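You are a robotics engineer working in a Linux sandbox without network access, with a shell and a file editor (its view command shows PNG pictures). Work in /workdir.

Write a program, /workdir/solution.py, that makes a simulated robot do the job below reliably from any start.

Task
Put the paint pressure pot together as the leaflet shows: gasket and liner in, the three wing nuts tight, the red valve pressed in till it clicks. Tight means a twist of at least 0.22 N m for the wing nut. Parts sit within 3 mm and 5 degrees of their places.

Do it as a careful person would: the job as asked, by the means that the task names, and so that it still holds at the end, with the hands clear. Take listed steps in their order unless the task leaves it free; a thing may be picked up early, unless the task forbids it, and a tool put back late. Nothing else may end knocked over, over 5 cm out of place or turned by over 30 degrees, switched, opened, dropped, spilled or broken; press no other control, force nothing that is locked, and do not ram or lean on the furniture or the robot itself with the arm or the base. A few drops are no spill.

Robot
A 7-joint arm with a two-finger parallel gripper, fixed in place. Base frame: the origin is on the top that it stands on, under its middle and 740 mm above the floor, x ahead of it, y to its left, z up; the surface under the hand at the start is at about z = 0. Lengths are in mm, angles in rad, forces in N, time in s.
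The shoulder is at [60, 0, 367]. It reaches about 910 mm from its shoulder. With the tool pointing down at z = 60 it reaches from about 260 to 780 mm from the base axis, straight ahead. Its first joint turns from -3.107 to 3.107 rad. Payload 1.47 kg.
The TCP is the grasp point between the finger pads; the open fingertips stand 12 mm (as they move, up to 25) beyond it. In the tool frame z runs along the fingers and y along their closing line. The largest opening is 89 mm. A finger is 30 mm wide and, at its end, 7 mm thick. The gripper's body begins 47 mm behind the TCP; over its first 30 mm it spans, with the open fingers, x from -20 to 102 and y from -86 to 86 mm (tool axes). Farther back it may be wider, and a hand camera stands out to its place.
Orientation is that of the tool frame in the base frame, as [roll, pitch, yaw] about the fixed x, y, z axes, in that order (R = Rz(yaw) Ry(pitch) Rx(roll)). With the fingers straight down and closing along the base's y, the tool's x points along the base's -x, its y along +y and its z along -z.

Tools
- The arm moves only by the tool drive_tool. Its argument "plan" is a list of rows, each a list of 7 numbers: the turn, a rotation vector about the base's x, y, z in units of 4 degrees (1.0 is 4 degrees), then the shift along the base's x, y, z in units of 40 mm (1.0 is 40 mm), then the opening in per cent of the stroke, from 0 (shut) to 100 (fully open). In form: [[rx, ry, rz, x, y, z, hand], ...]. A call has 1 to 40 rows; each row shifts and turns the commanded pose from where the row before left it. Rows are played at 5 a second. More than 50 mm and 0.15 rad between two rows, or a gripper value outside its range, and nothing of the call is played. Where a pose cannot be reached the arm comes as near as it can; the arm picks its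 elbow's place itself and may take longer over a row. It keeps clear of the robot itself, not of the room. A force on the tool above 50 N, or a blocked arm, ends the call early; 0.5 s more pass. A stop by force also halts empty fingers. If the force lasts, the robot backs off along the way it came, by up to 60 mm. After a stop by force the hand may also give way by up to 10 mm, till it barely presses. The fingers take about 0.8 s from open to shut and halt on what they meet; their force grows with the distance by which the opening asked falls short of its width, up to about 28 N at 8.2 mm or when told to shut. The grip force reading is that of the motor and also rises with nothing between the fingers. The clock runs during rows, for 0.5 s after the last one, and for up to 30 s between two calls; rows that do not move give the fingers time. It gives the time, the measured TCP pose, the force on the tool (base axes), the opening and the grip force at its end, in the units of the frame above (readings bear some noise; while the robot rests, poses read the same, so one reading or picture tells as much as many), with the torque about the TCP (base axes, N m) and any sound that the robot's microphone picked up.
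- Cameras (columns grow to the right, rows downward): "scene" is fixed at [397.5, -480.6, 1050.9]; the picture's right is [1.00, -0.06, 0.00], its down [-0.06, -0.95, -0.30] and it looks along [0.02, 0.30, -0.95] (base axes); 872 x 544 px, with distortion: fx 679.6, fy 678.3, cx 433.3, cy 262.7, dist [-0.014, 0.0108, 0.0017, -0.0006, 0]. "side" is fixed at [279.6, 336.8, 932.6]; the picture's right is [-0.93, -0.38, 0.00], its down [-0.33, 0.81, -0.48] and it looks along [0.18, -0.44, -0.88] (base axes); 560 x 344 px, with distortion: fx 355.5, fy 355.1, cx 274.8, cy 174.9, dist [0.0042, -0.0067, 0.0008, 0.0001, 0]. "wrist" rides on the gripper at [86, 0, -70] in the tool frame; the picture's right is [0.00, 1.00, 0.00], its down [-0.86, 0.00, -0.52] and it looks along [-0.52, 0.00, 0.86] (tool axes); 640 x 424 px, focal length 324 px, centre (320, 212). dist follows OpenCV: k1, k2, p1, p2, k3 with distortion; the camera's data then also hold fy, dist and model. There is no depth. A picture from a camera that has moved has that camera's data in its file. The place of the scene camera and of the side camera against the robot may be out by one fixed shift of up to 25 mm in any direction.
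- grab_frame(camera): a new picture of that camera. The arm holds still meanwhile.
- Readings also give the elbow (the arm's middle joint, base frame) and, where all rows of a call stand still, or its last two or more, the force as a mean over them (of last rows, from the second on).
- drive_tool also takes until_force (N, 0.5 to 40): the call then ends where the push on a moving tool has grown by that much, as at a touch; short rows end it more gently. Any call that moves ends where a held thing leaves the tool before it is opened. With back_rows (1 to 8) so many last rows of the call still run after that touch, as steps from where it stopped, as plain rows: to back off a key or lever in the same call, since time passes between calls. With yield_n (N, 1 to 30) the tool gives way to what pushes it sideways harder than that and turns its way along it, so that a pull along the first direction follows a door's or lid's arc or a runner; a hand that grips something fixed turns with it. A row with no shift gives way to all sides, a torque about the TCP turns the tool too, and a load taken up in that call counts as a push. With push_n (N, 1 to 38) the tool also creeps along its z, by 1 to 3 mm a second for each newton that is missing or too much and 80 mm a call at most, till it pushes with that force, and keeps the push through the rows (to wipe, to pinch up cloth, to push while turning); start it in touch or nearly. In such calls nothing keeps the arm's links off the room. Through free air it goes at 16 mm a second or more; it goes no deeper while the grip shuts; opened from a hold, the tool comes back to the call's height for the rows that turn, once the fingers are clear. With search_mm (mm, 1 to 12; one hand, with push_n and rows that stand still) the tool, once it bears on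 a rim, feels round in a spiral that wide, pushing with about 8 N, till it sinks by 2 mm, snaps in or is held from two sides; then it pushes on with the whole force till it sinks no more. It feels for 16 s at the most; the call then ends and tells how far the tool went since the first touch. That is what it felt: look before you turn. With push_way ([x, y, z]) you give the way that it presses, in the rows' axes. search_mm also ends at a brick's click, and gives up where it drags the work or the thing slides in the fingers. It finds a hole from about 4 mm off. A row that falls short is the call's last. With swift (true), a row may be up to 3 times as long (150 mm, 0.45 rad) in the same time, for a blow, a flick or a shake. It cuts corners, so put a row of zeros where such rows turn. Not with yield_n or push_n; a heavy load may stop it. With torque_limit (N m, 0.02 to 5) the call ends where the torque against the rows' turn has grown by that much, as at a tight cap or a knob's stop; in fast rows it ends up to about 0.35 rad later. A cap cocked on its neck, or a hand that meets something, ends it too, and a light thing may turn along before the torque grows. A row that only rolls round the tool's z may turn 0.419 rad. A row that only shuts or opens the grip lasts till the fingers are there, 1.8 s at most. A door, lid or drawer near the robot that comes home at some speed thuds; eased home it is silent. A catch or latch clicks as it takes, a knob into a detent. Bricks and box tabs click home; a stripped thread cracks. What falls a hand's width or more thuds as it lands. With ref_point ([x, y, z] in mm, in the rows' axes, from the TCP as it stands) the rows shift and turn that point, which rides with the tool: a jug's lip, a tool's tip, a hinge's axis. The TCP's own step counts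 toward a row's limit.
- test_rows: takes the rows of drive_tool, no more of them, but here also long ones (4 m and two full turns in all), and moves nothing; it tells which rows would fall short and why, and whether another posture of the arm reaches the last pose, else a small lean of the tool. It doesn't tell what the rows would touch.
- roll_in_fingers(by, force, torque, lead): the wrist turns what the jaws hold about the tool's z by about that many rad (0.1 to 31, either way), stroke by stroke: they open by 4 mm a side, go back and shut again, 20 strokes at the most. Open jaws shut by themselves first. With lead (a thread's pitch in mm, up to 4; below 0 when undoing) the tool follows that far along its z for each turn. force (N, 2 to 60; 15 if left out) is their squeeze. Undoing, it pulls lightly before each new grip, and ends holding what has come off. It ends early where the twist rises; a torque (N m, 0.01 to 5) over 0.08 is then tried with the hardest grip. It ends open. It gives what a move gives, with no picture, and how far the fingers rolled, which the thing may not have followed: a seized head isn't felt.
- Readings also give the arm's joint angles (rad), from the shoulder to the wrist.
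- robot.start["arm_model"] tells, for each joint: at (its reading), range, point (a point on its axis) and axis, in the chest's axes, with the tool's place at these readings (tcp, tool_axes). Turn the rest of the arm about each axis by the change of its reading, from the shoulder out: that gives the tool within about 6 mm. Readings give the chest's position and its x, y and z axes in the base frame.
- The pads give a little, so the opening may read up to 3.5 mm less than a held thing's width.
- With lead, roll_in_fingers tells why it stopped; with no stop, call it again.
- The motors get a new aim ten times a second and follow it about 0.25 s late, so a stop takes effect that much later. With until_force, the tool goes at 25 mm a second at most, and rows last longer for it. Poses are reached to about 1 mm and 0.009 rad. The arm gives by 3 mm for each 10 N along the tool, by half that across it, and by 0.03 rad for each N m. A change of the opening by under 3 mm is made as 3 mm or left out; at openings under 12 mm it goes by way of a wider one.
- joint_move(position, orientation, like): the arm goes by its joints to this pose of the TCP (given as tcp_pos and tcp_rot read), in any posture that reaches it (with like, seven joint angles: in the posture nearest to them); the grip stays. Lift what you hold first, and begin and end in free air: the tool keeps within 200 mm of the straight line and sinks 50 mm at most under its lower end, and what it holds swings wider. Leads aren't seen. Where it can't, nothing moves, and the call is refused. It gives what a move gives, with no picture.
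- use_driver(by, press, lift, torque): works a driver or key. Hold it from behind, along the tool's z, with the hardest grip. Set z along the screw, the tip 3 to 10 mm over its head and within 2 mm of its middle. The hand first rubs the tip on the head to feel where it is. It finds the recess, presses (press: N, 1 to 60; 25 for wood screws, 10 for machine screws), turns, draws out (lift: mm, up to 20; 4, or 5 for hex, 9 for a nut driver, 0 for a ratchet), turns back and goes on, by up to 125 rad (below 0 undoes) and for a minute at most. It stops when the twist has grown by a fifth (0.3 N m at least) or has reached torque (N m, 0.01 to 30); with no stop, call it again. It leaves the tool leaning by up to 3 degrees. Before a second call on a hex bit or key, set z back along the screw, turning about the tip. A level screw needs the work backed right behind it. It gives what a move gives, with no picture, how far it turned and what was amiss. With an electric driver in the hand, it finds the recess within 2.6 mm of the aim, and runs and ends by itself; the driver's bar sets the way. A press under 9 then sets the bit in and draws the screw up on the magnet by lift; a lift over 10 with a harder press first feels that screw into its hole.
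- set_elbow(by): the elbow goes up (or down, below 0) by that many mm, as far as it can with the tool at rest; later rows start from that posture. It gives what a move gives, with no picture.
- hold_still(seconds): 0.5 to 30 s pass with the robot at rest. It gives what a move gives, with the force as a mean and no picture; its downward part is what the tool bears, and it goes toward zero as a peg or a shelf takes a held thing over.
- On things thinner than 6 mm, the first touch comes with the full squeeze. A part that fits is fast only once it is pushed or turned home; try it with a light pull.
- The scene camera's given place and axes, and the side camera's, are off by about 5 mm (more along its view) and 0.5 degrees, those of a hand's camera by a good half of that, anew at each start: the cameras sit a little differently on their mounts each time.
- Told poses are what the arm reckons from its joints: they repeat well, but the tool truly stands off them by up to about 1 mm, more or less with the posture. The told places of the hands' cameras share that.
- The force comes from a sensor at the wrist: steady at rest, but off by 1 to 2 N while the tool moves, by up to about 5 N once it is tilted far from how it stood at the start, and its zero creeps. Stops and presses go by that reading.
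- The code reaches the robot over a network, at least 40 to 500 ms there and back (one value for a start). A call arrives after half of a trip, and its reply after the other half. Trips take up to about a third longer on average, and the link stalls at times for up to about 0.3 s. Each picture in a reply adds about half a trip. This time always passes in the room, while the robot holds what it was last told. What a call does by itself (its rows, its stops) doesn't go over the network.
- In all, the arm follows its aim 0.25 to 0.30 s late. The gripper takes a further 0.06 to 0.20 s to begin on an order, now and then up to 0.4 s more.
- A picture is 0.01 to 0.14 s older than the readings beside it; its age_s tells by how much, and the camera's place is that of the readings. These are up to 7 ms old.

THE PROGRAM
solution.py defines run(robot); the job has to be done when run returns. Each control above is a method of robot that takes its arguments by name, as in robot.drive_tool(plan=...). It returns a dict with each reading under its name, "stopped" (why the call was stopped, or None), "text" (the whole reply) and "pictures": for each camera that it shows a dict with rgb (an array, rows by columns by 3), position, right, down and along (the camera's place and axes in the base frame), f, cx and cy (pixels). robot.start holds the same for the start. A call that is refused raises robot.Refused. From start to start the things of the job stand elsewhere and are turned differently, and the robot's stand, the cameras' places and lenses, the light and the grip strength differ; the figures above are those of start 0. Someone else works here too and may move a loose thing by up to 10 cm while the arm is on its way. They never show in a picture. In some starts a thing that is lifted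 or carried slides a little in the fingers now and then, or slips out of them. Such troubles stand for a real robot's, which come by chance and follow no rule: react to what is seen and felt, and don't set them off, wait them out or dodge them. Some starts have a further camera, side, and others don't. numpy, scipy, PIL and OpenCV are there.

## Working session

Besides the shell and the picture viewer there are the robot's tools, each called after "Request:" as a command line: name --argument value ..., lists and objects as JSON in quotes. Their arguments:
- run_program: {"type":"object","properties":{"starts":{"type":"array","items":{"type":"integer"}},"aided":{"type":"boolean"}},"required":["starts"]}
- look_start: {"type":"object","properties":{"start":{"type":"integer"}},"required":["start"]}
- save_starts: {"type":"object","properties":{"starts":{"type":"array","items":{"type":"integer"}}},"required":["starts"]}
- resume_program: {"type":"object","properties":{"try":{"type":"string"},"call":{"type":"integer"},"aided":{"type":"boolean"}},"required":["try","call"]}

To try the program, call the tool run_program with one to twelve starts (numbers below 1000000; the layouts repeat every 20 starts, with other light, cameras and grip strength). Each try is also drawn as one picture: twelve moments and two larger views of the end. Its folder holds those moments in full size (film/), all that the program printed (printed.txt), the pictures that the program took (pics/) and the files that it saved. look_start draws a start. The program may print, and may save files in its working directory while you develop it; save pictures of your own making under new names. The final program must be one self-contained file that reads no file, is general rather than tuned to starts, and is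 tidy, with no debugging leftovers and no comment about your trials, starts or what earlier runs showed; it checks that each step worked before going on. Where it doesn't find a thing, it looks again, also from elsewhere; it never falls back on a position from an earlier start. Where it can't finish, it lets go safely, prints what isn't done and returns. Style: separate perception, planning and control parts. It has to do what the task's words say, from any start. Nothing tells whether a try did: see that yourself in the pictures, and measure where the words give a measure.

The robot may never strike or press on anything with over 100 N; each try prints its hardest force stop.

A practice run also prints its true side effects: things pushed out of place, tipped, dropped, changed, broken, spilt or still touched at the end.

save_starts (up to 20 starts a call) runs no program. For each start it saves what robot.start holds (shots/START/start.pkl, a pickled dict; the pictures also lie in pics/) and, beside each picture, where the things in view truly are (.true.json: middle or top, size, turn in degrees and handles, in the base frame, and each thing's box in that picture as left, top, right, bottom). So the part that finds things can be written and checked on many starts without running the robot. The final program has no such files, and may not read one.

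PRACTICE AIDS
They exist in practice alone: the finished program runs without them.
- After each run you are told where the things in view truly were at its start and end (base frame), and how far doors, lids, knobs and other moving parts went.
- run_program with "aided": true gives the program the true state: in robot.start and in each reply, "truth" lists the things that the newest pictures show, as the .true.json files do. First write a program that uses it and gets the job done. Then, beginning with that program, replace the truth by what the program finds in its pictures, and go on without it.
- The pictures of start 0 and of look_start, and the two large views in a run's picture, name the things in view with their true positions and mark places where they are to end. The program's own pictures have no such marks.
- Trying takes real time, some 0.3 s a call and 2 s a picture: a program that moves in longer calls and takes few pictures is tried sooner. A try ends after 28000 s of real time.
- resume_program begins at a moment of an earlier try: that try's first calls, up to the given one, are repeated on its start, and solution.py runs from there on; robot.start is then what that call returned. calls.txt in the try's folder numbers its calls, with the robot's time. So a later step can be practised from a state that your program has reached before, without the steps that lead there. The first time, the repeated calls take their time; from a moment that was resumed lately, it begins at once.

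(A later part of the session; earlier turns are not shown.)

View /workdir/tmp/a.jpg

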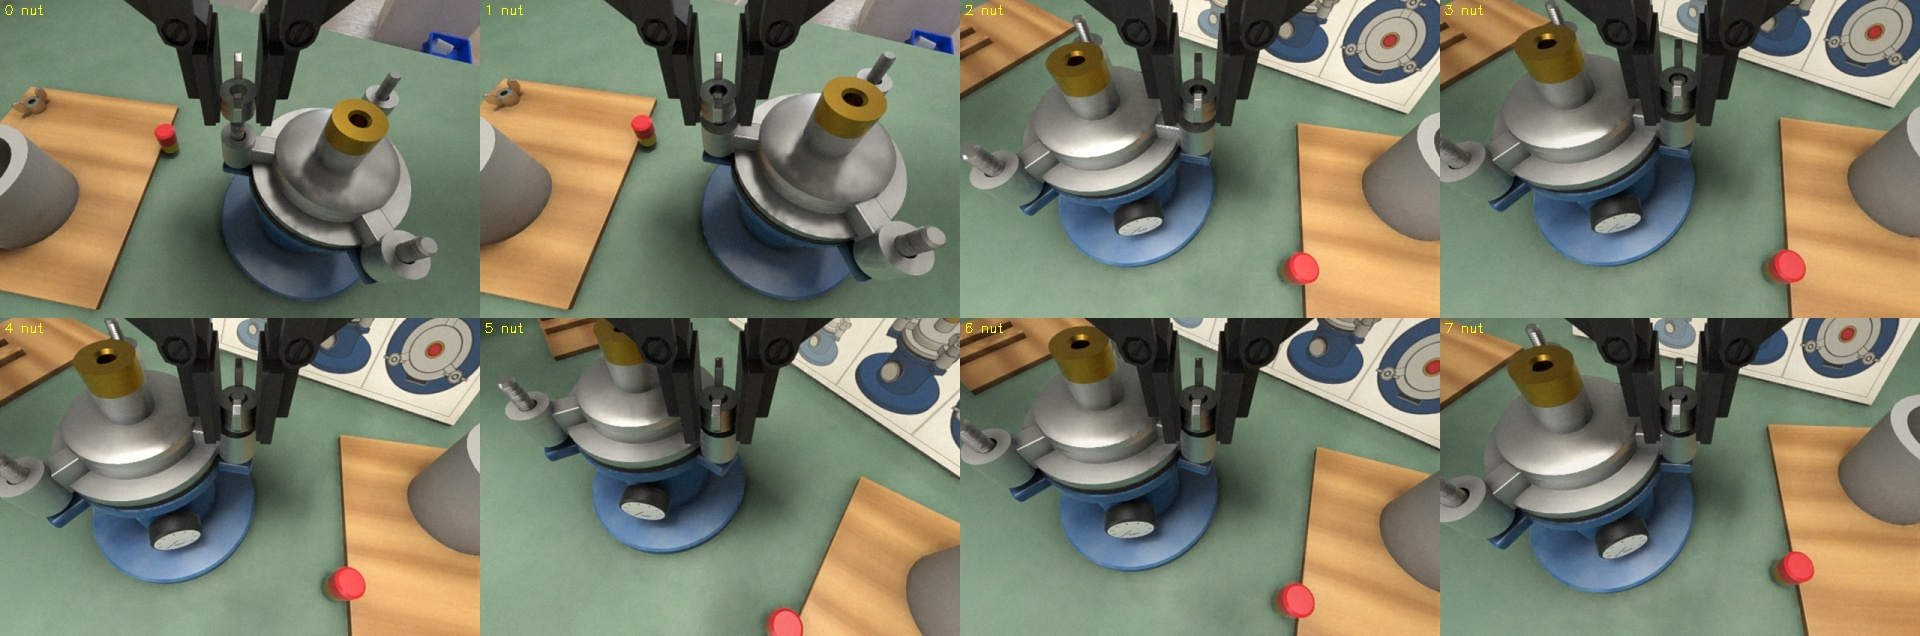

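```bash
cd /workdir && ls -la . src dev runs | head -120 && cat src/00_head.py && cat src/10_shapes.py
```

```text
.:
total 44
drwxr-xr-x  9 agent agent 4096 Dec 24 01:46 .
drwxr-xr-x 22 root  root  4096 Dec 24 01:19 ..
drwxr-xr-x  2 agent agent 4096 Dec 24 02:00 dev
drwxr-xr-x  2 agent agent 4096 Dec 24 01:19 pics
drwxr-xr-x 30 agent agent 4096 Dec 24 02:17 runs
drwxr-xr-x 42 agent agent 4096 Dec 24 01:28 shots
-rw-r--r--  1 agent agent 5581 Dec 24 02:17 solution.py
drwxr-xr-x  2 agent agent 4096 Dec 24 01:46 src
drwxr-xr-x  3 agent agent 4096 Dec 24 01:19 start0
drwxr-xr-x  2 agent agent 4096 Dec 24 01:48 tmp

dev:
total 56
drwxr-xr-x 2 agent agent 4096 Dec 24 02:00 .
drwxr-xr-x 9 agent agent 4096 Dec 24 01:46 ..
-rw-r--r-- 1 agent agent 6180 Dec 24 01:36 collect.py
-rw-r--r-- 1 agent agent 4132 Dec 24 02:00 explib.py
-rw-r--r-- 1 agent agent 1408 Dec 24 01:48 m1.py
-rw-r--r-- 1 agent agent 4912 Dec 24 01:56 m2.py
-rw-r--r-- 1 agent agent 8047 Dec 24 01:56 meas.py
-rw-r--r-- 1 agent agent  769 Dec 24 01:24 mont.py
-rw-r--r-- 1 agent agent  467 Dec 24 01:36 showshots.py
-rw-r--r-- 1 agent agent  572 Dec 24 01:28 truths.py

runs:
total 120
drwxr-xr-x 30 agent agent 4096 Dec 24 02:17 .
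drwxr-xr-x  9 agent agent 4096 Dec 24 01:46 ..
drwxr-xr-x  3 agent agent 4096 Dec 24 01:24 002_start1
drwxr-xr-x  4 agent agent 4096 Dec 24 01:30 004_start0
drwxr-xr-x  4 agent agent 4096 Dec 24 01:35 005_start12
drwxr-xr-x  4 agent agent 4096 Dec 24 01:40 006_start20
drwxr-xr-x  4 agent agent 4096 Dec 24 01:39 006_start21
drwxr-xr-x  4 agent agent 4096 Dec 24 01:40 006_start22
drwxr-xr-x  4 agent agent 4096 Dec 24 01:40 006_start23
drwxr-xr-x  4 agent agent 4096 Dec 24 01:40 006_start24
drwxr-xr-x  4 agent agent 4096 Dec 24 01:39 006_start25
drwxr-xr-x  4 agent agent 4096 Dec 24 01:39 006_start26
drwxr-xr-x  4 agent agent 4096 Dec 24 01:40 006_start27
drwxr-xr-x  4 agent agent 4096 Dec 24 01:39 006_start28
drwxr-xr-x  4 agent agent 4096 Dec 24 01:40 006_start29
drwxr-xr-x  4 agent agent 4096 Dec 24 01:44 007_start30
drwxr-xr-x  4 agent agent 4096 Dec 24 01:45 007_start31
drwxr-xr-x  4 agent agent 4096 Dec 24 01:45 007_start33
drwxr-xr-x  4 agent agent 4096 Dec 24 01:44 007_start34
drwxr-xr-x  4 agent agent 4096 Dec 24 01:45 007_start35
drwxr-xr-x  4 agent agent 4096 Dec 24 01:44 007_start36
drwxr-xr-x  4 agent agent 4096 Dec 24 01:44 007_start37
drwxr-xr-x  4 agent agent 4096 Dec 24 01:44 007_start38
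drwxr-xr-x  4 agent agent 4096 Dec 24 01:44 007_start39
drwxr-xr-x  4 agent agent 4096 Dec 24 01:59 008_start0
drwxr-xr-x  4 agent agent 4096 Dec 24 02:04 009_start0
drwxr-xr-x  4 agent agent 4096 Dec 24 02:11 010_start0
drwxr-xr-x  4 agent agent 4096 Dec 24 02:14 011_start0
drwxr-xr-x  4 agent agent 4096 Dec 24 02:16 012_start0
drwxr-xr-x  4 agent agent 4096 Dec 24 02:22 013_start0

src:
total 24
drwxr-xr-x 2 agent agent 4096 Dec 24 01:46 .
drwxr-xr-x 9 agent agent 4096 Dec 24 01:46 ..
-rw-r--r-- 1 agent agent 2795 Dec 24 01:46 00_head.py
-rw-r--r-- 1 agent agent 8923 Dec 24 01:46 10_shapes.py
"""Assembles the paint pressure pot: gasket, liner, lid, three wing nuts, relief valve.

The file has five parts: geometry and part models, perception, planning, control, and the job.
Lengths are in mm, angles in rad, forces in N; a pose is a 4 x 4 matrix in the base frame.
"""
import functools
import itertools
from dataclasses import dataclass

import cv2
import numpy as np
from scipy import ndimage
from scipy.spatial.transform import Rotation

# ======================================================================================
# Geometry
# ======================================================================================

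DEG = np.pi / 180
EX, EY, EZ = np.eye(3)


def unit(v):
    v = np.asarray(v, float)
    return v / np.maximum(np.linalg.norm(v, axis=-1, keepdims=True), 1e-9)


def norm(v):
    return np.linalg.norm(v, axis=-1)


def wrap(angle, period=2 * np.pi):
    return (angle + period / 2) % period - period / 2


def heading(angle):
    return np.array([np.cos(angle), np.sin(angle), 0.0])


def rot(vector):
    return cv2.Rodrigues(np.asarray(vector, float))[0]


def rotvec(matrix):
    return Rotation.from_matrix(matrix).as_rotvec()


def angle_between(a, b):
    return np.arccos(np.clip(np.sum(unit(a) * unit(b), axis=-1), -1, 1))


def swing(a, b):
    """The smallest rotation that turns direction a into direction b."""
    axis = np.cross(a, b)
    if norm(axis) < 1e-6:
        axis = np.cross(a, EX if abs(a[0]) < 0.9 else EY)
    return rot(unit(axis) * angle_between(a, b))


def pose(position=(0, 0, 0), rotation=None):
    matrix = np.eye(4)
    matrix[:3, 3] = position
    if rotation is not None:
        matrix[:3, :3] = rotation
    return matrix


def spin(angle):
    return pose(rotation=rot(EZ * angle))


def inverse(frame):
    return pose(-frame[:3, :3].T @ frame[:3, 3], frame[:3, :3].T)


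def apply(frame, points):
    return np.asarray(points) @ frame[:3, :3].T + frame[:3, 3]


def shifted(frame, shift):
    return pose(frame[:3, 3] + shift, frame[:3, :3])


def turned(frame, rotation, pivot):
    """The frame after a rotation about a point, both given in the frame's parent."""
    return pose(pivot - rotation @ pivot, rotation) @ frame


def between(a, b, share):
    turn = rotvec(b[:3, :3] @ a[:3, :3].T)
    return pose(a[:3, 3] + share * (b[:3, 3] - a[:3, 3]), rot(share * turn) @ a[:3, :3])


def gap(a, b):
    """Distance and angle between two poses."""
    return norm(a[:3, 3] - b[:3, 3]), norm(rotvec(a[:3, :3] @ b[:3, :3].T))


def tilt(frame):
    return angle_between(frame[:3, 2], EZ)


def grid(*axes):
    return np.stack(np.meshgrid(*axes, indexing="ij"), -1).reshape(-1, len(axes))


def fractions(length, step):
    count = max(1, int(round(length / step)))
    return (np.arange(count) + 0.5) / count


# ======================================================================================
# Models of the things on the bench
# ======================================================================================

MAT, WOOD, BLUE, RED, BRASS, GREY, BLACK = range(7)


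def polygon_distance(corners, points):
    """Signed distance of plane points from a polygon, below 0 inside."""
    x, y = points[:, 0], points[:, 1]
    nearest, inside = np.full(len(x), np.inf, np.float32), np.zeros(len(x), bool)
    for (ax, ay), (bx, by) in zip(corners.tolist(), np.roll(corners, -1, 0).tolist()):
        dx, dy = bx - ax, by - ay
        t = np.clip(((x - ax) * dx + (y - ay) * dy) / (dx * dx + dy * dy), 0, 1)
        nearest = np.minimum(nearest, (x - ax - t * dx) ** 2 + (y - ay - t * dy) ** 2)
        if dy:
            inside ^= ((ay > y) != (by > y)) & (x < ax + (y - ay) * dx / dy)
    return np.sqrt(nearest) * np.where(inside, -1, 1)


class Solid:
    """A plane outline (anticlockwise) swept into a body of one colour.

    edges() yields rows of point, tangent, the two faces' normals and whether they form a crease;
    faces() yields rows of point and normal.
    """

    def __init__(self, outline, colour, frame=None):
        self.outline, self.colour = np.array(outline, float), colour
        self.frame = np.eye(4) if frame is None else frame
        self.sides = np.roll(self.outline, -1, 0) - self.outline
        self.normals = unit(self.sides[:, ::-1] * [1, -1])
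        self.creases = angle_between(self.normals, np.roll(self.normals, 1, 0)) > 50 * DEG


class Lathe(Solid):
    """An outline of (radius, height) turned about z."""

    def distance(self, points):
        return polygon_distance(self.outline, np.c_[np.hypot(points[:, 0], points[:, 1]), points[:, 2]])

    @staticmethod
    def _at(pair, angle):
        return pair[0] * np.cos(angle), pair[0] * np.sin(angle), pair[1]

    def edges(self, step):
        at, half = self._at, np.pi / 48
        for i, (corner, side, normal) in enumerate(zip(self.outline, self.sides, self.normals)):
            if corner[0] > 0:
                for a in 2 * np.pi * fractions(max(2 * np.pi * corner[0], 14 * step), step):
                    yield (*at(corner, a), -np.sin(a), np.cos(a), 0, *at(self.normals[i - 1], a), *at(normal, a),
                           self.creases[i])
            if side[1] and corner[0] + side[0] / 2 > 0:
                for t, a in itertools.product(fractions(norm(side), step), np.arange(48) * 2 * half):
                    yield (*at(corner + t * side, a), *at((-normal[1], normal[0]), a), *at(normal, a - half),
                           *at(normal, a + half), False)

    def faces(self, step):
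        for corner, side, normal in zip(self.outline, self.sides, self.normals):
            for point in corner + np.outer(fractions(norm(side), step), side):
                if point[0] > 0:
                    for a in 2 * np.pi * fractions(2 * np.pi * point[0], step):
                        yield *self._at(point, a), *self._at(normal, a)


class Prism(Solid):
    """An outline of (x, z) drawn out evenly to both sides along y."""

    def __init__(self, outline, width, colour, frame=None):
        super().__init__(outline, colour, frame)
        self.half = width / 2

    def distance(self, points):
        a, b = polygon_distance(self.outline, points[:, [0, 2]]), np.abs(points[:, 1]) - self.half
        return np.hypot(np.maximum(a, 0), np.maximum(b, 0)) + np.minimum(np.maximum(a, b), 0)

    def _across(self, step):
        return self.half * (2 * fractions(2 * self.half, step) - 1)

    def edges(self, step):
        for i, (corner, side, (nx, nz)) in enumerate(zip(self.outline, self.sides, self.normals)):
            mx, mz = self.normals[i - 1]
            for y in self._across(step):
                yield corner[0], y, corner[1], 0, 1, 0, mx, 0, mz, nx, 0, nz, self.creases[i]
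            for (x, z), sign in itertools.product(corner + np.outer(fractions(norm(side), step), side), (-1, 1)):
                yield x, sign * self.half, z, -nz, 0, nx, nx, 0, nz, 0, sign, 0, True

    def faces(self, step):
        for corner, side, (nx, nz) in zip(self.outline, self.sides, self.normals):
            for t, y in itertools.product(fractions(norm(side), step), self._across(step)):
                yield corner[0] + t * side[0], y, corner[1] + t * side[1], nx, 0, nz
        low, size = self.outline.min(0), np.ptp(self.outline, axis=0)
        flat = low + size * grid(fractions(size[0], step), fractions(size[1], step))
        for (x, z), sign in itertools.product(flat[polygon_distance(self.outline, flat) < 0], (-1, 1)):
            yield x, sign * self.half, z, 0, sign, 0


def tube(inner, outer, bottom, top, colour, frame=None):
    return Lathe([(inner, bottom), (outer, bottom), (outer, top), (inner, top)], colour, frame)


def block(x0, x1, width, bottom, top, colour, frame=None):
    return Prism([(x0, bottom), (x1, bottom), (x1, top), (x0, top)], width, colour, frame)


class Model:
    """A rigid thing: samples of its edges and faces, and a grid of distances from it.

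    Its own z is its axis, and it looks the same after a turn by `period` about it (0: any turn).
    """

    def __init__(self, name, solids, period, step):
        self.name, self.solids, self.period, self.step = name, solids, period, step
        edges = np.vstack([self._placed(solid, solid.edges(step), 3) for solid in solids])
        faces = [self._placed(solid, solid.faces(1.5 * step), 1) for solid in solids]
        self.points, self.tangents, self.left, self.right = (edges[:, i:i + 3] for i in (0, 3, 6, 9))
        self.crease = edges[:, 12] > 0
        self.skin, self.skin_normals = np.hsplit(np.vstack(faces), 2)
        self.skin_colours = np.concatenate([np.full(len(f), solid.colour) for f, solid in zip(faces, solids)])
        self.low, self.high = self.points.min(0), self.points.max(0)
        self.middle = EZ * (self.low[2] + self.high[2]) / 2
        self.radius = norm(self.points - self.middle).max()
        self.cell = 0.4 * step
        self.origin = self.low - 10 * self.cell
        axes = [np.arange(a, b + 10 * self.cell, self.cell) for a, b in zip(self.origin, self.high)]
        self.field = self._exact_distance(grid(*axes), solids).reshape([len(a) for a in axes])

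    @staticmethod
    def _exact_distance(points, solids):
        each = (solid.distance(apply(inverse(solid.frame), points).astype(np.float32)) for solid in solids)
        return functools.reduce(np.minimum, each, np.full(len(points), np.inf)).astype(np.float32)

    def _placed(self, solid, rows, directions):
        """A solid's samples in the model's frame, less those buried in the other solids."""
        rows = np.array(list(rows), float)
        rows[:, :3] = apply(solid.frame, rows[:, :3])
        for i in range(3, 3 + 3 * directions, 3):
            rows[:, i:i + 3] = rows[:, i:i + 3] @ solid.frame[:3, :3].T
        return rows[self._exact_distance(rows[:, :3], [s for s in self.solids if s is not solid]) > -0.05]

    def distance(self, points):
        cells = (points - self.origin) / self.cell
        within = np.clip(cells, 0, np.array(self.field.shape) - 1)
        index = np.rint(within).astype(np.intp)
        near, beyond = self.field[index[..., 0], index[..., 1], index[..., 2]], norm(cells - within) * self.cell
        return np.where(beyond > 0, np.sqrt(near ** 2 + beyond ** 2 + 18 * self.cell * beyond), near)

    def hides(self, points, eye):
        """Whether the model stands between each of the points and the eye (all in its frame)."""
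        rays, length = unit(eye - points), norm(eye - points)
        closest = np.sum((self.middle - points) * rays, 1)
        chord = np.sqrt(np.maximum(self.radius ** 2 - norm(points + closest[:, None] * rays - self.middle) ** 2, 0))
        first, last = np.maximum(closest - chord, 2 * self.cell), np.minimum(closest + chord, length)
        crossing, hidden = np.flatnonzero(last > first), np.zeros(len(points), bool)
        reach = first[crossing, None] + (last - first)[crossing, None] * np.linspace(0, 1, 48) ** 1.3
        cells = (points[crossing, None] + reach[..., None] * rays[crossing, None] - self.origin) / self.cell
        index = np.ravel_multi_index((cells + 0.5).astype(np.intp).T, self.field.shape, mode="clip")
        hidden[crossing] = (self.field.ravel()[index] < -0.6 * self.cell).any(0)
        return hidden

    def visible_edges(self, eye):
        sight = eye - self.points
        left, right = np.sum(sight * self.left, 1) > 0, np.sum(sight * self.right, 1) > 0
        index = np.flatnonzero((left != right) | (left & self.crease))
        return index[~self.hides(self.points[index], eye)]

    def visible_skin(self, eye):
        index = np.flatnonzero(np.sum(unit(eye - self.skin) * self.skin_normals, 1) > 0.3)
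        return index[~self.hides(self.skin[index], eye)]
```

```bash
cd /workdir && cat dev/explib.py && cat dev/meas.py && cat dev/collect.py && cat dev/mont.py dev/showshots.py dev/truths.py
```

```text
import numpy as np, pickle, time, os
from scipy.spatial.transform import Rotation as Rot
CAM_P=np.array([86.,0,-70]); 
class X:
    def __init__(s,robot):
        s.r=robot; s.last=robot.start; s.g=100; s.n=0; s.shots=[]
    @property
    def p(s): return np.array(s.last['tcp_pos'],float)
    @property
    def R(s): return Rot.from_euler('xyz',s.last['tcp_rot']).as_matrix()
    def call(s,name,**k):
        o=getattr(s.r,name)(**k)
        if 'tcp_pos' in o: s.last=o
        return o
    def rows(s,p=None,R=None,g=None,step=45,turn=0.14,still=0):
        p=s.p if p is None else np.array(p,float); R=s.R if R is None else R
        if g is not None: s.g=g
        d=p-s.p; rv=Rot.from_matrix(R@s.R.T).as_rotvec()
        n=max(1,int(np.ceil(max(np.linalg.norm(d)/step,np.linalg.norm(rv)/turn))))
        return [[*(rv/n/np.radians(4)),*(d/n/40),s.g]]*n+[[0,0,0,0,0,0,s.g]]*still
    def go(s,p=None,R=None,g=None,step=45,turn=0.14,still=0,**k):
        rows=[[float(v) for v in r] for r in s.rows(p,R,g,step,turn,still)]
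        while rows:
            o=s.call('drive_tool',plan=rows[:40],**k); rows=rows[40:]
            if o['stopped']: print('STOP',o['stopped']); break
        return o
    def rel(s,d=(0,0,0),rv=(0,0,0),n=1,g=None,still=0,**k):
        if g is not None: s.g=g
        rows=[[*(np.array(rv,float)/n/np.radians(4)),*(np.array(d,float)/n/40),s.g]]*n+[[0,0,0,0,0,0,s.g]]*still
        return s.call('drive_tool',plan=[[float(v) for v in r] for r in rows],**k)
    def shot(s,tag,cam='wrist'):
        o=s.r.grab_frame(camera=cam); pic=o['pictures'][cam]
        s.shots.append(dict(tag=tag,pic=pic,p=s.p,R=s.R,truth=o.get('truth'),w=s.last['gripper_width']))
        return o
    def show(s,tag,o=None):
        o=o or s.last
        extra=[l for l in o['text'].split('\n') if l.split(':')[0] not in('time_s','tcp_pos','tcp_rot','ft_force','moment','gripper_width','grip_force','joint angles','elbow','chest position','chest axes') and not l.startswith('joints allow')]
        print(tag,o.get('time_s'),o.get('tcp_pos'),o.get('tcp_rot'),'F',o.get('ft_force'),'M',o.get('moment'),'w',o.get('gripper_width'),o.get('grip_force'),extra)
    def save(s): pickle.dump(s.shots,open('shots.pkl','wb'))
def down(yaw,lean=0.0):
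    "yaw: heading in which the camera looks; lean>0: fingers lean toward the heading"
    return (Rot.from_euler('z',yaw)*Rot.from_euler('y',-lean)).as_matrix()@np.diag([-1.,1,-1])
def view(target,yaw,lean,dist,up=0.0):
    R=down(yaw,lean); a=np.arcsin(0.5173)-up
    al=R@np.array([-np.sin(a),0,np.cos(a)])
    return np.array(target,float)-al*dist-R@CAM_P,R
class Kin:
    def __init__(s,start):
        m=start['arm_model']; c=np.array(start['chest position'])
        s.at=np.array(m['at']); s.rng=np.array(m['range']); s.pt=np.array(m['point'])+c; s.ax=np.array(m['axis']); s.ax/=np.linalg.norm(s.ax,axis=1)[:,None]
        s.tcp=np.array(m['tcp'])+c; s.R0=np.array(m['tool_axes']).T
    def fk(s,q):
        R=np.eye(3); t=np.zeros(3); P=[];A=[]
        Rs=Rot.from_rotvec(s.ax*(np.array(q)-s.at)[:,None]).as_matrix()
        for i in range(7):
            P.append(R@s.pt[i]+t); A.append(R@s.ax[i])
            t=t+R@(s.pt[i]-Rs[i]@s.pt[i]); R=R@Rs[i]
        return R@s.tcp+t,R@s.R0,np.array(P),np.array(A)
    def ik(s,p,R):
        a=np.arctan2(p[1],p[0]-60); h=np.arctan2(-R[0,1],R[1,1])
        q=np.array([a,0.2,0,1.8,0,1.0,(a-h+np.pi+np.pi)%(2*np.pi)-np.pi])
        for it in range(100):
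            p1,R1,P,A=s.fk(q)
            e=np.r_[(p-p1)/300,Rot.from_matrix(R@R1.T).as_rotvec()]
            if np.linalg.norm(e)<1e-4: break
            J=np.r_[np.cross(A,p1-P).T/300,A.T]; J[:,2]=0
            d=J.T@np.linalg.solve(J@J.T+1e-3*np.eye(6),e); q+=d*min(1,0.3/abs(d).max())
        q[6]=(q[6]+np.pi)%(2*np.pi)-np.pi
        return q,np.linalg.norm(e)
def jmove(x,K,p,R):
    q,e=K.ik(np.array(p,float),R)
    try:
        return x.call('joint_move',position=[float(v) for v in p],orientation=[float(v) for v in Rot.from_matrix(R).as_euler('xyz')],like=[float(v) for v in np.clip(q,K.rng[:,0],K.rng[:,1])])
    except x.r.Refused as ex: print('REFUSED',ex,q.round(2),e)
import sys,glob,pickle,time
sys.path.insert(0,'/workdir/dev')
exec(open('/workdir/src/00_head.py').read()); exec(open('/workdir/src/10_shapes.py').read())
from mont import mont
np.set_printoptions(suppress=True,precision=2,linewidth=160)
class V:
    def __init__(s,shot):
        p=shot['pic']; s.rgb=p['rgb']; s.f=p['f']; s.c=np.array([p['cx'],p['cy']])-0.5
        s.told=pose(p['position'],Rotation.from_matrix(np.c_[p['right'],p['down'],p['along']]).as_matrix()); s.fix=np.eye(4); s.tag=shot['tag']; s.truth=shot['truth']; s.tool=pose(shot['p'],shot['R'])
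        s.im=cv2.GaussianBlur(s.rgb.astype(np.float32),(0,0),0.7)
    @property
    def T(s): return s.told@s.fix
    def proj(s,P):
        q=apply(inverse(s.T),P); return q[...,:2]/q[...,2:]*s.f+s.c
def load(s):
    d=s if isinstance(s,str) else sorted(glob.glob(f'/workdir/runs/00[4-7]_start{s}'))[0]
    return [V(x) for x in pickle.load(open(d+'/shots.pkl','rb')) if 'dist' not in x['pic']]
def tr(vs,name):
    o=[]
    for v in vs:
        for t in v.truth or []:
            if t['name'].endswith(name) and not any(norm(np.array(t['centre'])-u['centre'])<5 for u in o): o.append(t)
    return o
def overlay(v,items,size=640,pad=12):
    uv=np.vstack([v.proj(apply(T,m.points[m.visible_edges(apply(inverse(T),v.T[:3,3]))])) for m,T in items])
    c=(uv.min(0)+uv.max(0))/2; h=np.ptp(uv,axis=0).max()/2+pad; k=size/2/h
    M=np.array([[-k,0,size/2+k*c[0]],[0,-k,size/2+k*c[1]]]); im=cv2.warpAffine(v.rgb[:,:,::-1].copy(),M,(size,size),flags=cv2.INTER_CUBIC)
    for p in uv@M[:,:2].T+M[:,2]: cv2.circle(im,(int(p[0]*16),int(p[1]*16)),18,(255,0,255),-1,cv2.LINE_AA,4)
    return im
def match(v,P,Tn,L):
    uv=v.proj(P); d=unit(v.proj(P+Tn*0.1)-uv); n=d[:,::-1]*[1,-1]; s=np.arange(-L-1,L+1.01,0.5)
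    pr=0
    for o in(-1,0,1):
        xy=(uv[:,None]+o*d[:,None]+s[None,:,None]*n[:,None]).astype(np.float32)
        pr=pr+cv2.remap(v.im,xy[...,0],xy[...,1],cv2.INTER_CUBIC,borderMode=cv2.BORDER_REPLICATE)/3
    g=norm(pr[:,2:]-pr[:,:-2]); s=s[2:-2]; a,b,c=g[:,:-2],g[:,1:-1],g[:,2:]
    sc=np.where((b>=a)&(b>c)&(b>4),np.sqrt(b)*np.exp(-(s/L)**2*1.5),0); i=sc.argmax(1); r=np.arange(len(P))
    off=s[i]+0.25*(a-c)[r,i]/np.minimum((a-2*b+c)[r,i],-1e-6)
    ok=(sc.max(1)>0)&(uv[:,0]>3)&(uv[:,0]<636)&(uv[:,1]>3)&(uv[:,1]<420)
    return uv+off[:,None]*n,n,ok*np.minimum(1,b[r,i]/15)
def fit(vs,m,T,cal=False,Ls=(10,8,6,4,3,3,2,2),sig=(50,50,50,1,1,1)):
    from scipy.optimize import least_squares
    T0=T.copy(); x=np.zeros(12); f0=vs[0].fix
    def un(x):
        if cal:
            for v in vs: v.fix=pose(x[6:9],rot(x[9:]/100))
        return pose(T0[:3,3]+x[:3],rot(x[3:6]/100)@T0[:3,:3])
    for L in Ls:
        T=un(x); D=[]
        for v in vs:
            i=m.visible_edges(apply(inverse(T),v.T[:3,3])); D.append((m.points[i],*match(v,apply(T,m.points[i]),m.tangents[i]@T[:3,:3].T,L)))
        def res(x):
            T=un(x); r=np.concatenate([np.sum((v.proj(apply(T,P))-q)*n,1) for v,(P,q,n,w) in zip(vs,D)]); w=np.concatenate([d[3] for d in D]); c=L/4
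            return np.r_[np.sign(r)*np.sqrt(w*np.log1p((r/c)**2))*c,x[:6]/np.array(sig)/[1,1,1,100,100,100],x[6:9]/3,x[9:]/0.6]
        x=least_squares(res,x,max_nfev=15).x
    return un(x),x[6:]
def report(sets,m):
    "mean offset of each lathe circle in (r,z) and of each silhouette"
    rows={}
    for vs,T in sets:
        for v in vs:
            i=m.visible_edges(apply(inverse(T),v.T[:3,3])); P=m.points[i]; q,n,w=match(v,apply(T,P),m.tangents[i]@T[:3,:3].T,3)
            uv=v.proj(apply(T,P)); r=np.sum((q-uv)*n,1)
            for s in m.solids:
                F=T@s.frame; l=apply(inverse(s.frame),P); t=m.tangents[i]@s.frame[:3,:3]
                if isinstance(s,Lathe):
                    rz=np.c_[np.hypot(l[:,0],l[:,1]),l[:,2]]; er=unit(l*[1,1,0]); circ=(abs(t[:,2])<1e-6)&(abs(np.sum(t*er,1))<1e-3)
                    Jr=np.sum((v.proj(apply(F,l+er*.1))-uv)*n,1)*10; Jz=np.sum((v.proj(apply(F,l+EZ*.1))-uv)*n,1)*10
                    for c,sd in zip(s.outline,s.sides):
                        k=circ&(norm(rz-c)<1e-3)&(w>0.3); rows.setdefault(('circle',*c.round(2).tolist()),[]).append(np.c_[Jr,Jz,r,w][k])
                        if sd[0]==0:
                            k=~circ&(abs(rz[:,0]-c[0])<1e-3)&((rz[:,1]-c[1])/sd[1]>0)&((rz[:,1]-c[1])/sd[1]<1)&(w>0.3); rows.setdefault(('side',*c.round(2).tolist()),[]).append(np.c_[Jr,Jz*0,r,w][k])
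    for k,R in rows.items():
        R=np.vstack(R)
        if len(R)<25: continue
        x=np.zeros(2)
        for it in range(15):
            e=R[:,2]-R[:,:2]@x; w=R[:,3]/(1+(e/0.5)**2); x=np.linalg.solve((R[:,:2].T*w)@R[:,:2]+1e-2*np.eye(2),(R[:,:2].T*w)@R[:,2])
        print(k,len(R),'->',np.array(k[1:])+x,'mad %.2f'%np.median(abs(e)))
def three(f,r=0): return [s for a in(90,210,330) for s in f(spin(a*DEG)@pose((r,0,0)))]
def param_jac(m,build,P):
    "displacement of every edge sample per unit of each parameter"
    keys=list(P); J=np.zeros((len(m.points),len(keys),3)); done=np.zeros(len(m.points),bool)
    alt=[build({**P,k:P[k]+0.01}) for k in keys]
    for si,s in enumerate(m.solids):
        l=apply(inverse(s.frame),m.points); lathe=isinstance(s,Lathe)
        a=np.c_[np.hypot(l[:,0],l[:,1]),l[:,2]] if lathe else l[:,[0,2]]
        for ci,(c,sd) in enumerate(zip(s.outline,s.sides)):
            t=np.clip((a-c)@sd/(sd@sd),0,1); k=(norm(a-c-t[:,None]*sd)<1e-4)&~done
            if not lathe: k&=abs(l[:,1])<s.half+1e-4
            if not k.any(): continue
            done|=k
            for j,S in enumerate(alt):
                u=S[si]; b=u.outline[ci]+t[k,None]*u.sides[ci]
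                q=unit(l[k]*[1,1,0])*b[:,:1]+EZ*b[:,1:] if lathe else np.c_[b[:,0],l[k,1]*u.half/s.half,b[:,1]]
                J[k,j]=(apply(u.frame,q)-m.points[k])*100
    return J
def joint(build,P,step,sets,Ls,psig,cal=True,usef=False,quiet=False):
    "sets: list of [views,T]"
    keys=list(P); K=len(keys)
    for li,L in enumerate(Ls):
        m=Model('m',build(P),0,step); JP=param_jac(m,build,P); blocks=[]
        for st in sets:
            vs,T=st; rows=[]; nv=len(vs)
            for vi,v in enumerate(vs):
                i=m.visible_edges(apply(inverse(T),v.T[:3,3])); W=apply(T,m.points[i])
                if not len(i): continue
                q,n,w=match(v,W,m.tangents[i]@T[:3,:3].T,L)
                uv=v.proj(W); r=np.sum((q-uv)*n,1); C=apply(inverse(v.T),W)
                gc=np.c_[n,-np.sum(n*C[:,:2],1)/C[:,2]]*v.f/C[:,2:]; gw=gc@v.T[:3,:3].T
                Jv=np.zeros((len(i),nv*3)); Jv[:,vi*3:vi*3+3]=gw
                rows.append(np.c_[np.einsum('nkj,nj->nk',JP[i],gw@T[:3,:3]),gw,np.cross(W-T[:3,3],gw),-gc,-np.cross(C,gc),np.sum((uv-v.c)*n,1)/v.f,Jv,r,w])
            R=np.vstack(rows); v=vs[0]; e=1 if cal else 1e-5
            sig=np.r_[psig,[2.5*e]*3,[0.005*e]*3,3 if usef else 1e-5,[0.05]*(nv*3)]; x0=np.r_[np.zeros(6),v.fix[:3,3]*cal,rotvec(v.fix[:3,:3])*cal,0,np.zeros(nv*3)]
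            blocks.append([R,sig,x0,np.zeros(len(sig))])
        d=np.zeros(K)
        for it in range(8):
            H=np.eye(K)*.3; b=np.zeros(K); tmp=[]; E=[]
            for R,sig,x0,x in blocks:
                A,B,r=R[:,:K],R[:,K:-2],R[:,-2]; e=r-A@d-B@x; w=R[:,-1]/(1+(e/(L/5))**2); E.append(e[R[:,-1]>.5])
                D=np.linalg.inv((B.T*w)@B+np.diag(1/sig**2)); Cc=(A.T*w)@B; g=(B.T*w)@r-x0/sig**2
                H+=(A.T*w)@A-Cc@D@Cc.T; b+=(A.T*w)@r-Cc@D@g; tmp.append((D,Cc,g))
            d=np.linalg.solve(H,b)
            for bl,(D,Cc,g) in zip(blocks,tmp): bl[3]=D@(g-Cc.T@d)
        for k,dd in zip(keys,d): P[k]=float(P[k]+dd)
        for st,bl in zip(sets,blocks):
            x=bl[3]; st[1]=pose(st[1][:3,3]+x[:3],rot(x[3:6])@st[1][:3,:3])
            if cal:
                F=st[0][0].fix@pose(x[6:9],rot(x[9:12]))
                for v in st[0]: v.fix=F; v.f+=x[12]
        if not quiet or (li==len(Ls)-1): print(L,'mad %.3f'%np.median(abs(np.concatenate(E))),{k:round(P[k],2) for k in keys},flush=True)
    return Model('m',build(P),0,step),blocks
ALL=[0,12]+[s for s in range(20,40) if s!=32]
import numpy as np, pickle, time, os
from scipy.spatial.transform import Rotation as Rot
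CAM_P=np.array([86.,0,-70]); 
class X:
    def __init__(s,robot):
        s.r=robot; s.last=robot.start; s.g=100; s.n=0; s.shots=[]
    @property
    def p(s): return np.array(s.last['tcp_pos'],float)
    @property
    def R(s): return Rot.from_euler('xyz',s.last['tcp_rot']).as_matrix()
    def call(s,name,**k):
        o=getattr(s.r,name)(**k)
        if 'tcp_pos' in o: s.last=o
        return o
    def rows(s,p=None,R=None,g=None,step=45,turn=0.14,still=0):
        p=s.p if p is None else np.array(p,float); R=s.R if R is None else R
        if g is not None: s.g=g
        d=p-s.p; rv=Rot.from_matrix(R@s.R.T).as_rotvec()
        n=max(1,int(np.ceil(max(np.linalg.norm(d)/step,np.linalg.norm(rv)/turn))))
        return [[*(rv/n/np.radians(4)),*(d/n/40),s.g]]*n+[[0,0,0,0,0,0,s.g]]*still
    def go(s,p=None,R=None,g=None,step=45,turn=0.14,still=0,**k):
        rows=[[float(v) for v in r] for r in s.rows(p,R,g,step,turn,still)]
        while rows:
            o=s.call('drive_tool',plan=rows[:40],**k); rows=rows[40:]
            if o['stopped']: print('STOP',o['stopped']); break
        return o
    def rel(s,d=(0,0,0),rv=(0,0,0),n=1,g=None,still=0,**k):
        if g is not None: s.g=g
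        rows=[[*(np.array(rv,float)/n/np.radians(4)),*(np.array(d,float)/n/40),s.g]]*n+[[0,0,0,0,0,0,s.g]]*still
        return s.call('drive_tool',plan=[[float(v) for v in r] for r in rows],**k)
    def shot(s,tag,cam='wrist'):
        o=s.r.grab_frame(camera=cam); pic=o['pictures'][cam]
        s.shots.append(dict(tag=tag,pic=pic,p=s.p,R=s.R,truth=o.get('truth'),w=s.last['gripper_width']))
        return o
    def show(s,tag,o=None):
        o=o or s.last
        extra=[l for l in o['text'].split('\n') if l.split(':')[0] not in('time_s','tcp_pos','tcp_rot','ft_force','moment','gripper_width','grip_force','joint angles','elbow','chest position','chest axes')]
        print(tag,o.get('time_s'),o.get('tcp_pos'),o.get('tcp_rot'),'F',o.get('ft_force'),'M',o.get('moment'),'w',o.get('gripper_width'),o.get('grip_force'),extra)
    def save(s): pickle.dump(s.shots,open('shots.pkl','wb'))
def down(yaw,lean=0.0):
    "yaw: heading in which the camera looks; lean>0: fingers lean toward the heading"
    return (Rot.from_euler('z',yaw)*Rot.from_euler('y',-lean)).as_matrix()@np.diag([-1.,1,-1])
def view(target,yaw,lean,dist,up=0.0):
    R=down(yaw,lean); a=np.arcsin(0.5173)-up
    al=R@np.array([-np.sin(a),0,np.cos(a)])
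    return np.array(target,float)-al*dist-R@CAM_P,R
class Kin:
    def __init__(s,start):
        m=start['arm_model']; c=np.array(start['chest position'])
        s.at=np.array(m['at']); s.rng=np.array(m['range']); s.pt=np.array(m['point'])+c; s.ax=np.array(m['axis']); s.ax/=np.linalg.norm(s.ax,axis=1)[:,None]
        s.tcp=np.array(m['tcp'])+c; s.R0=np.array(m['tool_axes']).T
    def fk(s,q):
        R=np.eye(3); t=np.zeros(3); P=[];A=[]
        Rs=Rot.from_rotvec(s.ax*(np.array(q)-s.at)[:,None]).as_matrix()
        for i in range(7):
            P.append(R@s.pt[i]+t); A.append(R@s.ax[i])
            t=t+R@(s.pt[i]-Rs[i]@s.pt[i]); R=R@Rs[i]
        return R@s.tcp+t,R@s.R0,np.array(P),np.array(A)
    def ik(s,p,R):
        a=np.arctan2(p[1],p[0]-60); h=np.arctan2(-R[0,1],R[1,1])
        q=np.array([a,0.2,0,1.8,0,1.0,(a-h+np.pi+np.pi)%(2*np.pi)-np.pi])
        for it in range(100):
            p1,R1,P,A=s.fk(q)
            e=np.r_[(p-p1)/300,Rot.from_matrix(R@R1.T).as_rotvec()]
            if np.linalg.norm(e)<1e-4: break
            J=np.r_[np.cross(A,p1-P).T/300,A.T]; J[:,2]=0
            d=J.T@np.linalg.solve(J@J.T+1e-3*np.eye(6),e); q+=d*min(1,0.3/abs(d).max())
        q[6]=(q[6]+np.pi)%(2*np.pi)-np.pi
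        return q,np.linalg.norm(e)
def jmove(x,K,p,R):
    q,e=K.ik(np.array(p,float),R)
    try:
        return x.call('joint_move',position=[float(v) for v in p],orientation=[float(v) for v in Rot.from_matrix(R).as_euler('xyz')],like=[float(v) for v in np.clip(q,K.rng[:,0],K.rng[:,1])])
    except x.r.Refused as ex: print('REFUSED',ex,q.round(2),e)
def run(robot):
    x=X(robot); K=Kin(robot.start); rad=np.radians; T={}
    def shot(tag):
        o=x.shot(tag)
        for t in o.get('truth') or []: T[(t['name'],round(t['centre'][0]/8),round(t['centre'][1]/8))]=t
    for i,az in enumerate(range(-80,81,20)):
        a=rad(az); R=down(a+np.pi/2,-rad(25)); c=np.array([60+480*np.cos(a),480*np.sin(a),450]); p=c-R@CAM_P
        o=jmove(x,K,p,R) if i==0 else x.go(p,R,still=1)
        shot('survey')
    leaf=[t for t in T.values() if 'leaflet' in t['name']]
    def clear(p,R):
        if not leaf: return True
        L=leaf[0]; M=Rot.from_euler('z',rad(L['yaw'])).as_matrix()
        pts=np.array([[a,b,c] for a in(-40,40,115) for b in(-90,0,90) for c in(-45,-150)]+[[0,55,20],[0,-55,20]])
        l=(p+pts@R.T-np.array([*L['centre'][:2],0]))@M
        return not np.any((abs(l[:,0])<240)&(l[:,2]<np.minimum(290,(l[:,1]+97+30)*265/193)))
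    seen=[]
    for t in sorted(T.values(),key=lambda t:-np.arctan2(t['centre'][1],t['centre'][0])):
        n=t['name'].split()[-1]; c=np.array(t['centre'])
        if n in('leaflet','board') or any(np.linalg.norm(c-s)<5 for s in seen): continue
        seen.append(c)
        if n=='pot': c[2]=95
        az=np.arctan2(c[1],c[0]-60); r=np.hypot(c[1],c[0]-60)
        want={'pot':5,'lid':4}.get(n,2); got=0
        opts=[(60,0),(140,0),(-140,15),(-60,0),(-100,-25)] if n=='pot' else [(50,0),(-50,0),(130,0),(-130,0),(25,15),(-25,15),(90,0),(-90,0),(15,25),(-15,25)]
        for dy,lean in opts:
            dist=(175+70-c[2])/np.cos(rad(26+lean)) if n not in('pot',) else 200
            p,R=view(c,az+rad(dy),rad(lean),dist,rad(5)); q,e=K.ik(p,R)
            if e>1e-3 or not clear(p,R) or np.any(abs(q[6])>3.0) or q[3]>3.0 or q[3]<0.3: continue
            if x.p[2]<225: x.go(x.p*[0.95,0.95,0]+[0,0,235] if np.hypot(*x.p[:2])>500 else x.p*[1,1,0]+[0,0,235])
            up=p*[0.95,0.95,0]+[0,0,235] if np.hypot(*p[:2])>500 else p*[1,1,0]+[0,0,235]
            if jmove(x,K,up,R) is None: continue
            x.go(p,R,still=1); shot(n); got+=1
            if got==want: break
    x.save()
import cv2,sys,numpy as np
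def mont(files,out,cols=3,w=640,labels=None):
    ims=[]
    for i,f in enumerate(files):
        im=cv2.imread(f) if isinstance(f,str) else f
        h=int(im.shape[0]*w/im.shape[1]); im=cv2.resize(im,(w,h),interpolation=cv2.INTER_AREA if w<im.shape[1] else cv2.INTER_CUBIC)
        l=labels[i] if labels else (f[-40:] if isinstance(f,str) else str(i))
        cv2.putText(im,l,(4,14),0,0.45,(0,255,255),1); ims.append(im)
    H=max(i.shape[0] for i in ims)
    rows=(len(ims)+cols-1)//cols
    M=np.zeros((rows*H,cols*w,3),np.uint8)
    for i,im in enumerate(ims): M[i//cols*H:i//cols*H+im.shape[0],i%cols*w:i%cols*w+w]=im
    cv2.imwrite(out,M)
if __name__=='__main__':
    mont(sys.argv[4:],sys.argv[1],int(sys.argv[2]),int(sys.argv[3]))
import sys; sys.path.insert(0,'/workdir/dev')
from mont import mont
import pickle,cv2
S=pickle.load(open(sys.argv[1]+'/shots.pkl','rb'))
idx=[i for i,s in enumerate(S) if s['tag'] in sys.argv[4:] or str(i) in sys.argv[4:] or len(sys.argv)==4]
mont([S[i]['pic']['rgb'][::-1,::-1,::-1].copy() if 'dist' not in S[i]['pic'] else S[i]['pic']['rgb'][:,:,::-1].copy() for i in idx],'/workdir/tmp/a.jpg',int(sys.argv[2]),int(sys.argv[3]),[f"{i} {S[i]['tag']}" for i in idx])
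import json,pickle,glob,sys
def truth(s):
    T={}
    for f in glob.glob(f'/workdir/shots/{s}/pics/*.true.json'):
        for t in json.load(open(f))['things']:
            T[(t['name'],tuple(t['centre']))]=t
    return T
if __name__=='__main__':
  for s in map(int,sys.argv[1:]):
    d=pickle.load(open(f'shots/{s}/start.pkl','rb'))
    T=truth(s)
    print(s,d['tcp_pos'],list(d['pictures']),'; '.join(f"{k[0].split()[-1] if 'board' not in k[0] else k[0]} {[int(x) for x in k[1]]} {int(t['yaw'])}"+(f" T{t['tilt']}" if t['tilt'] else '') for k,t in sorted(T.items())))
```

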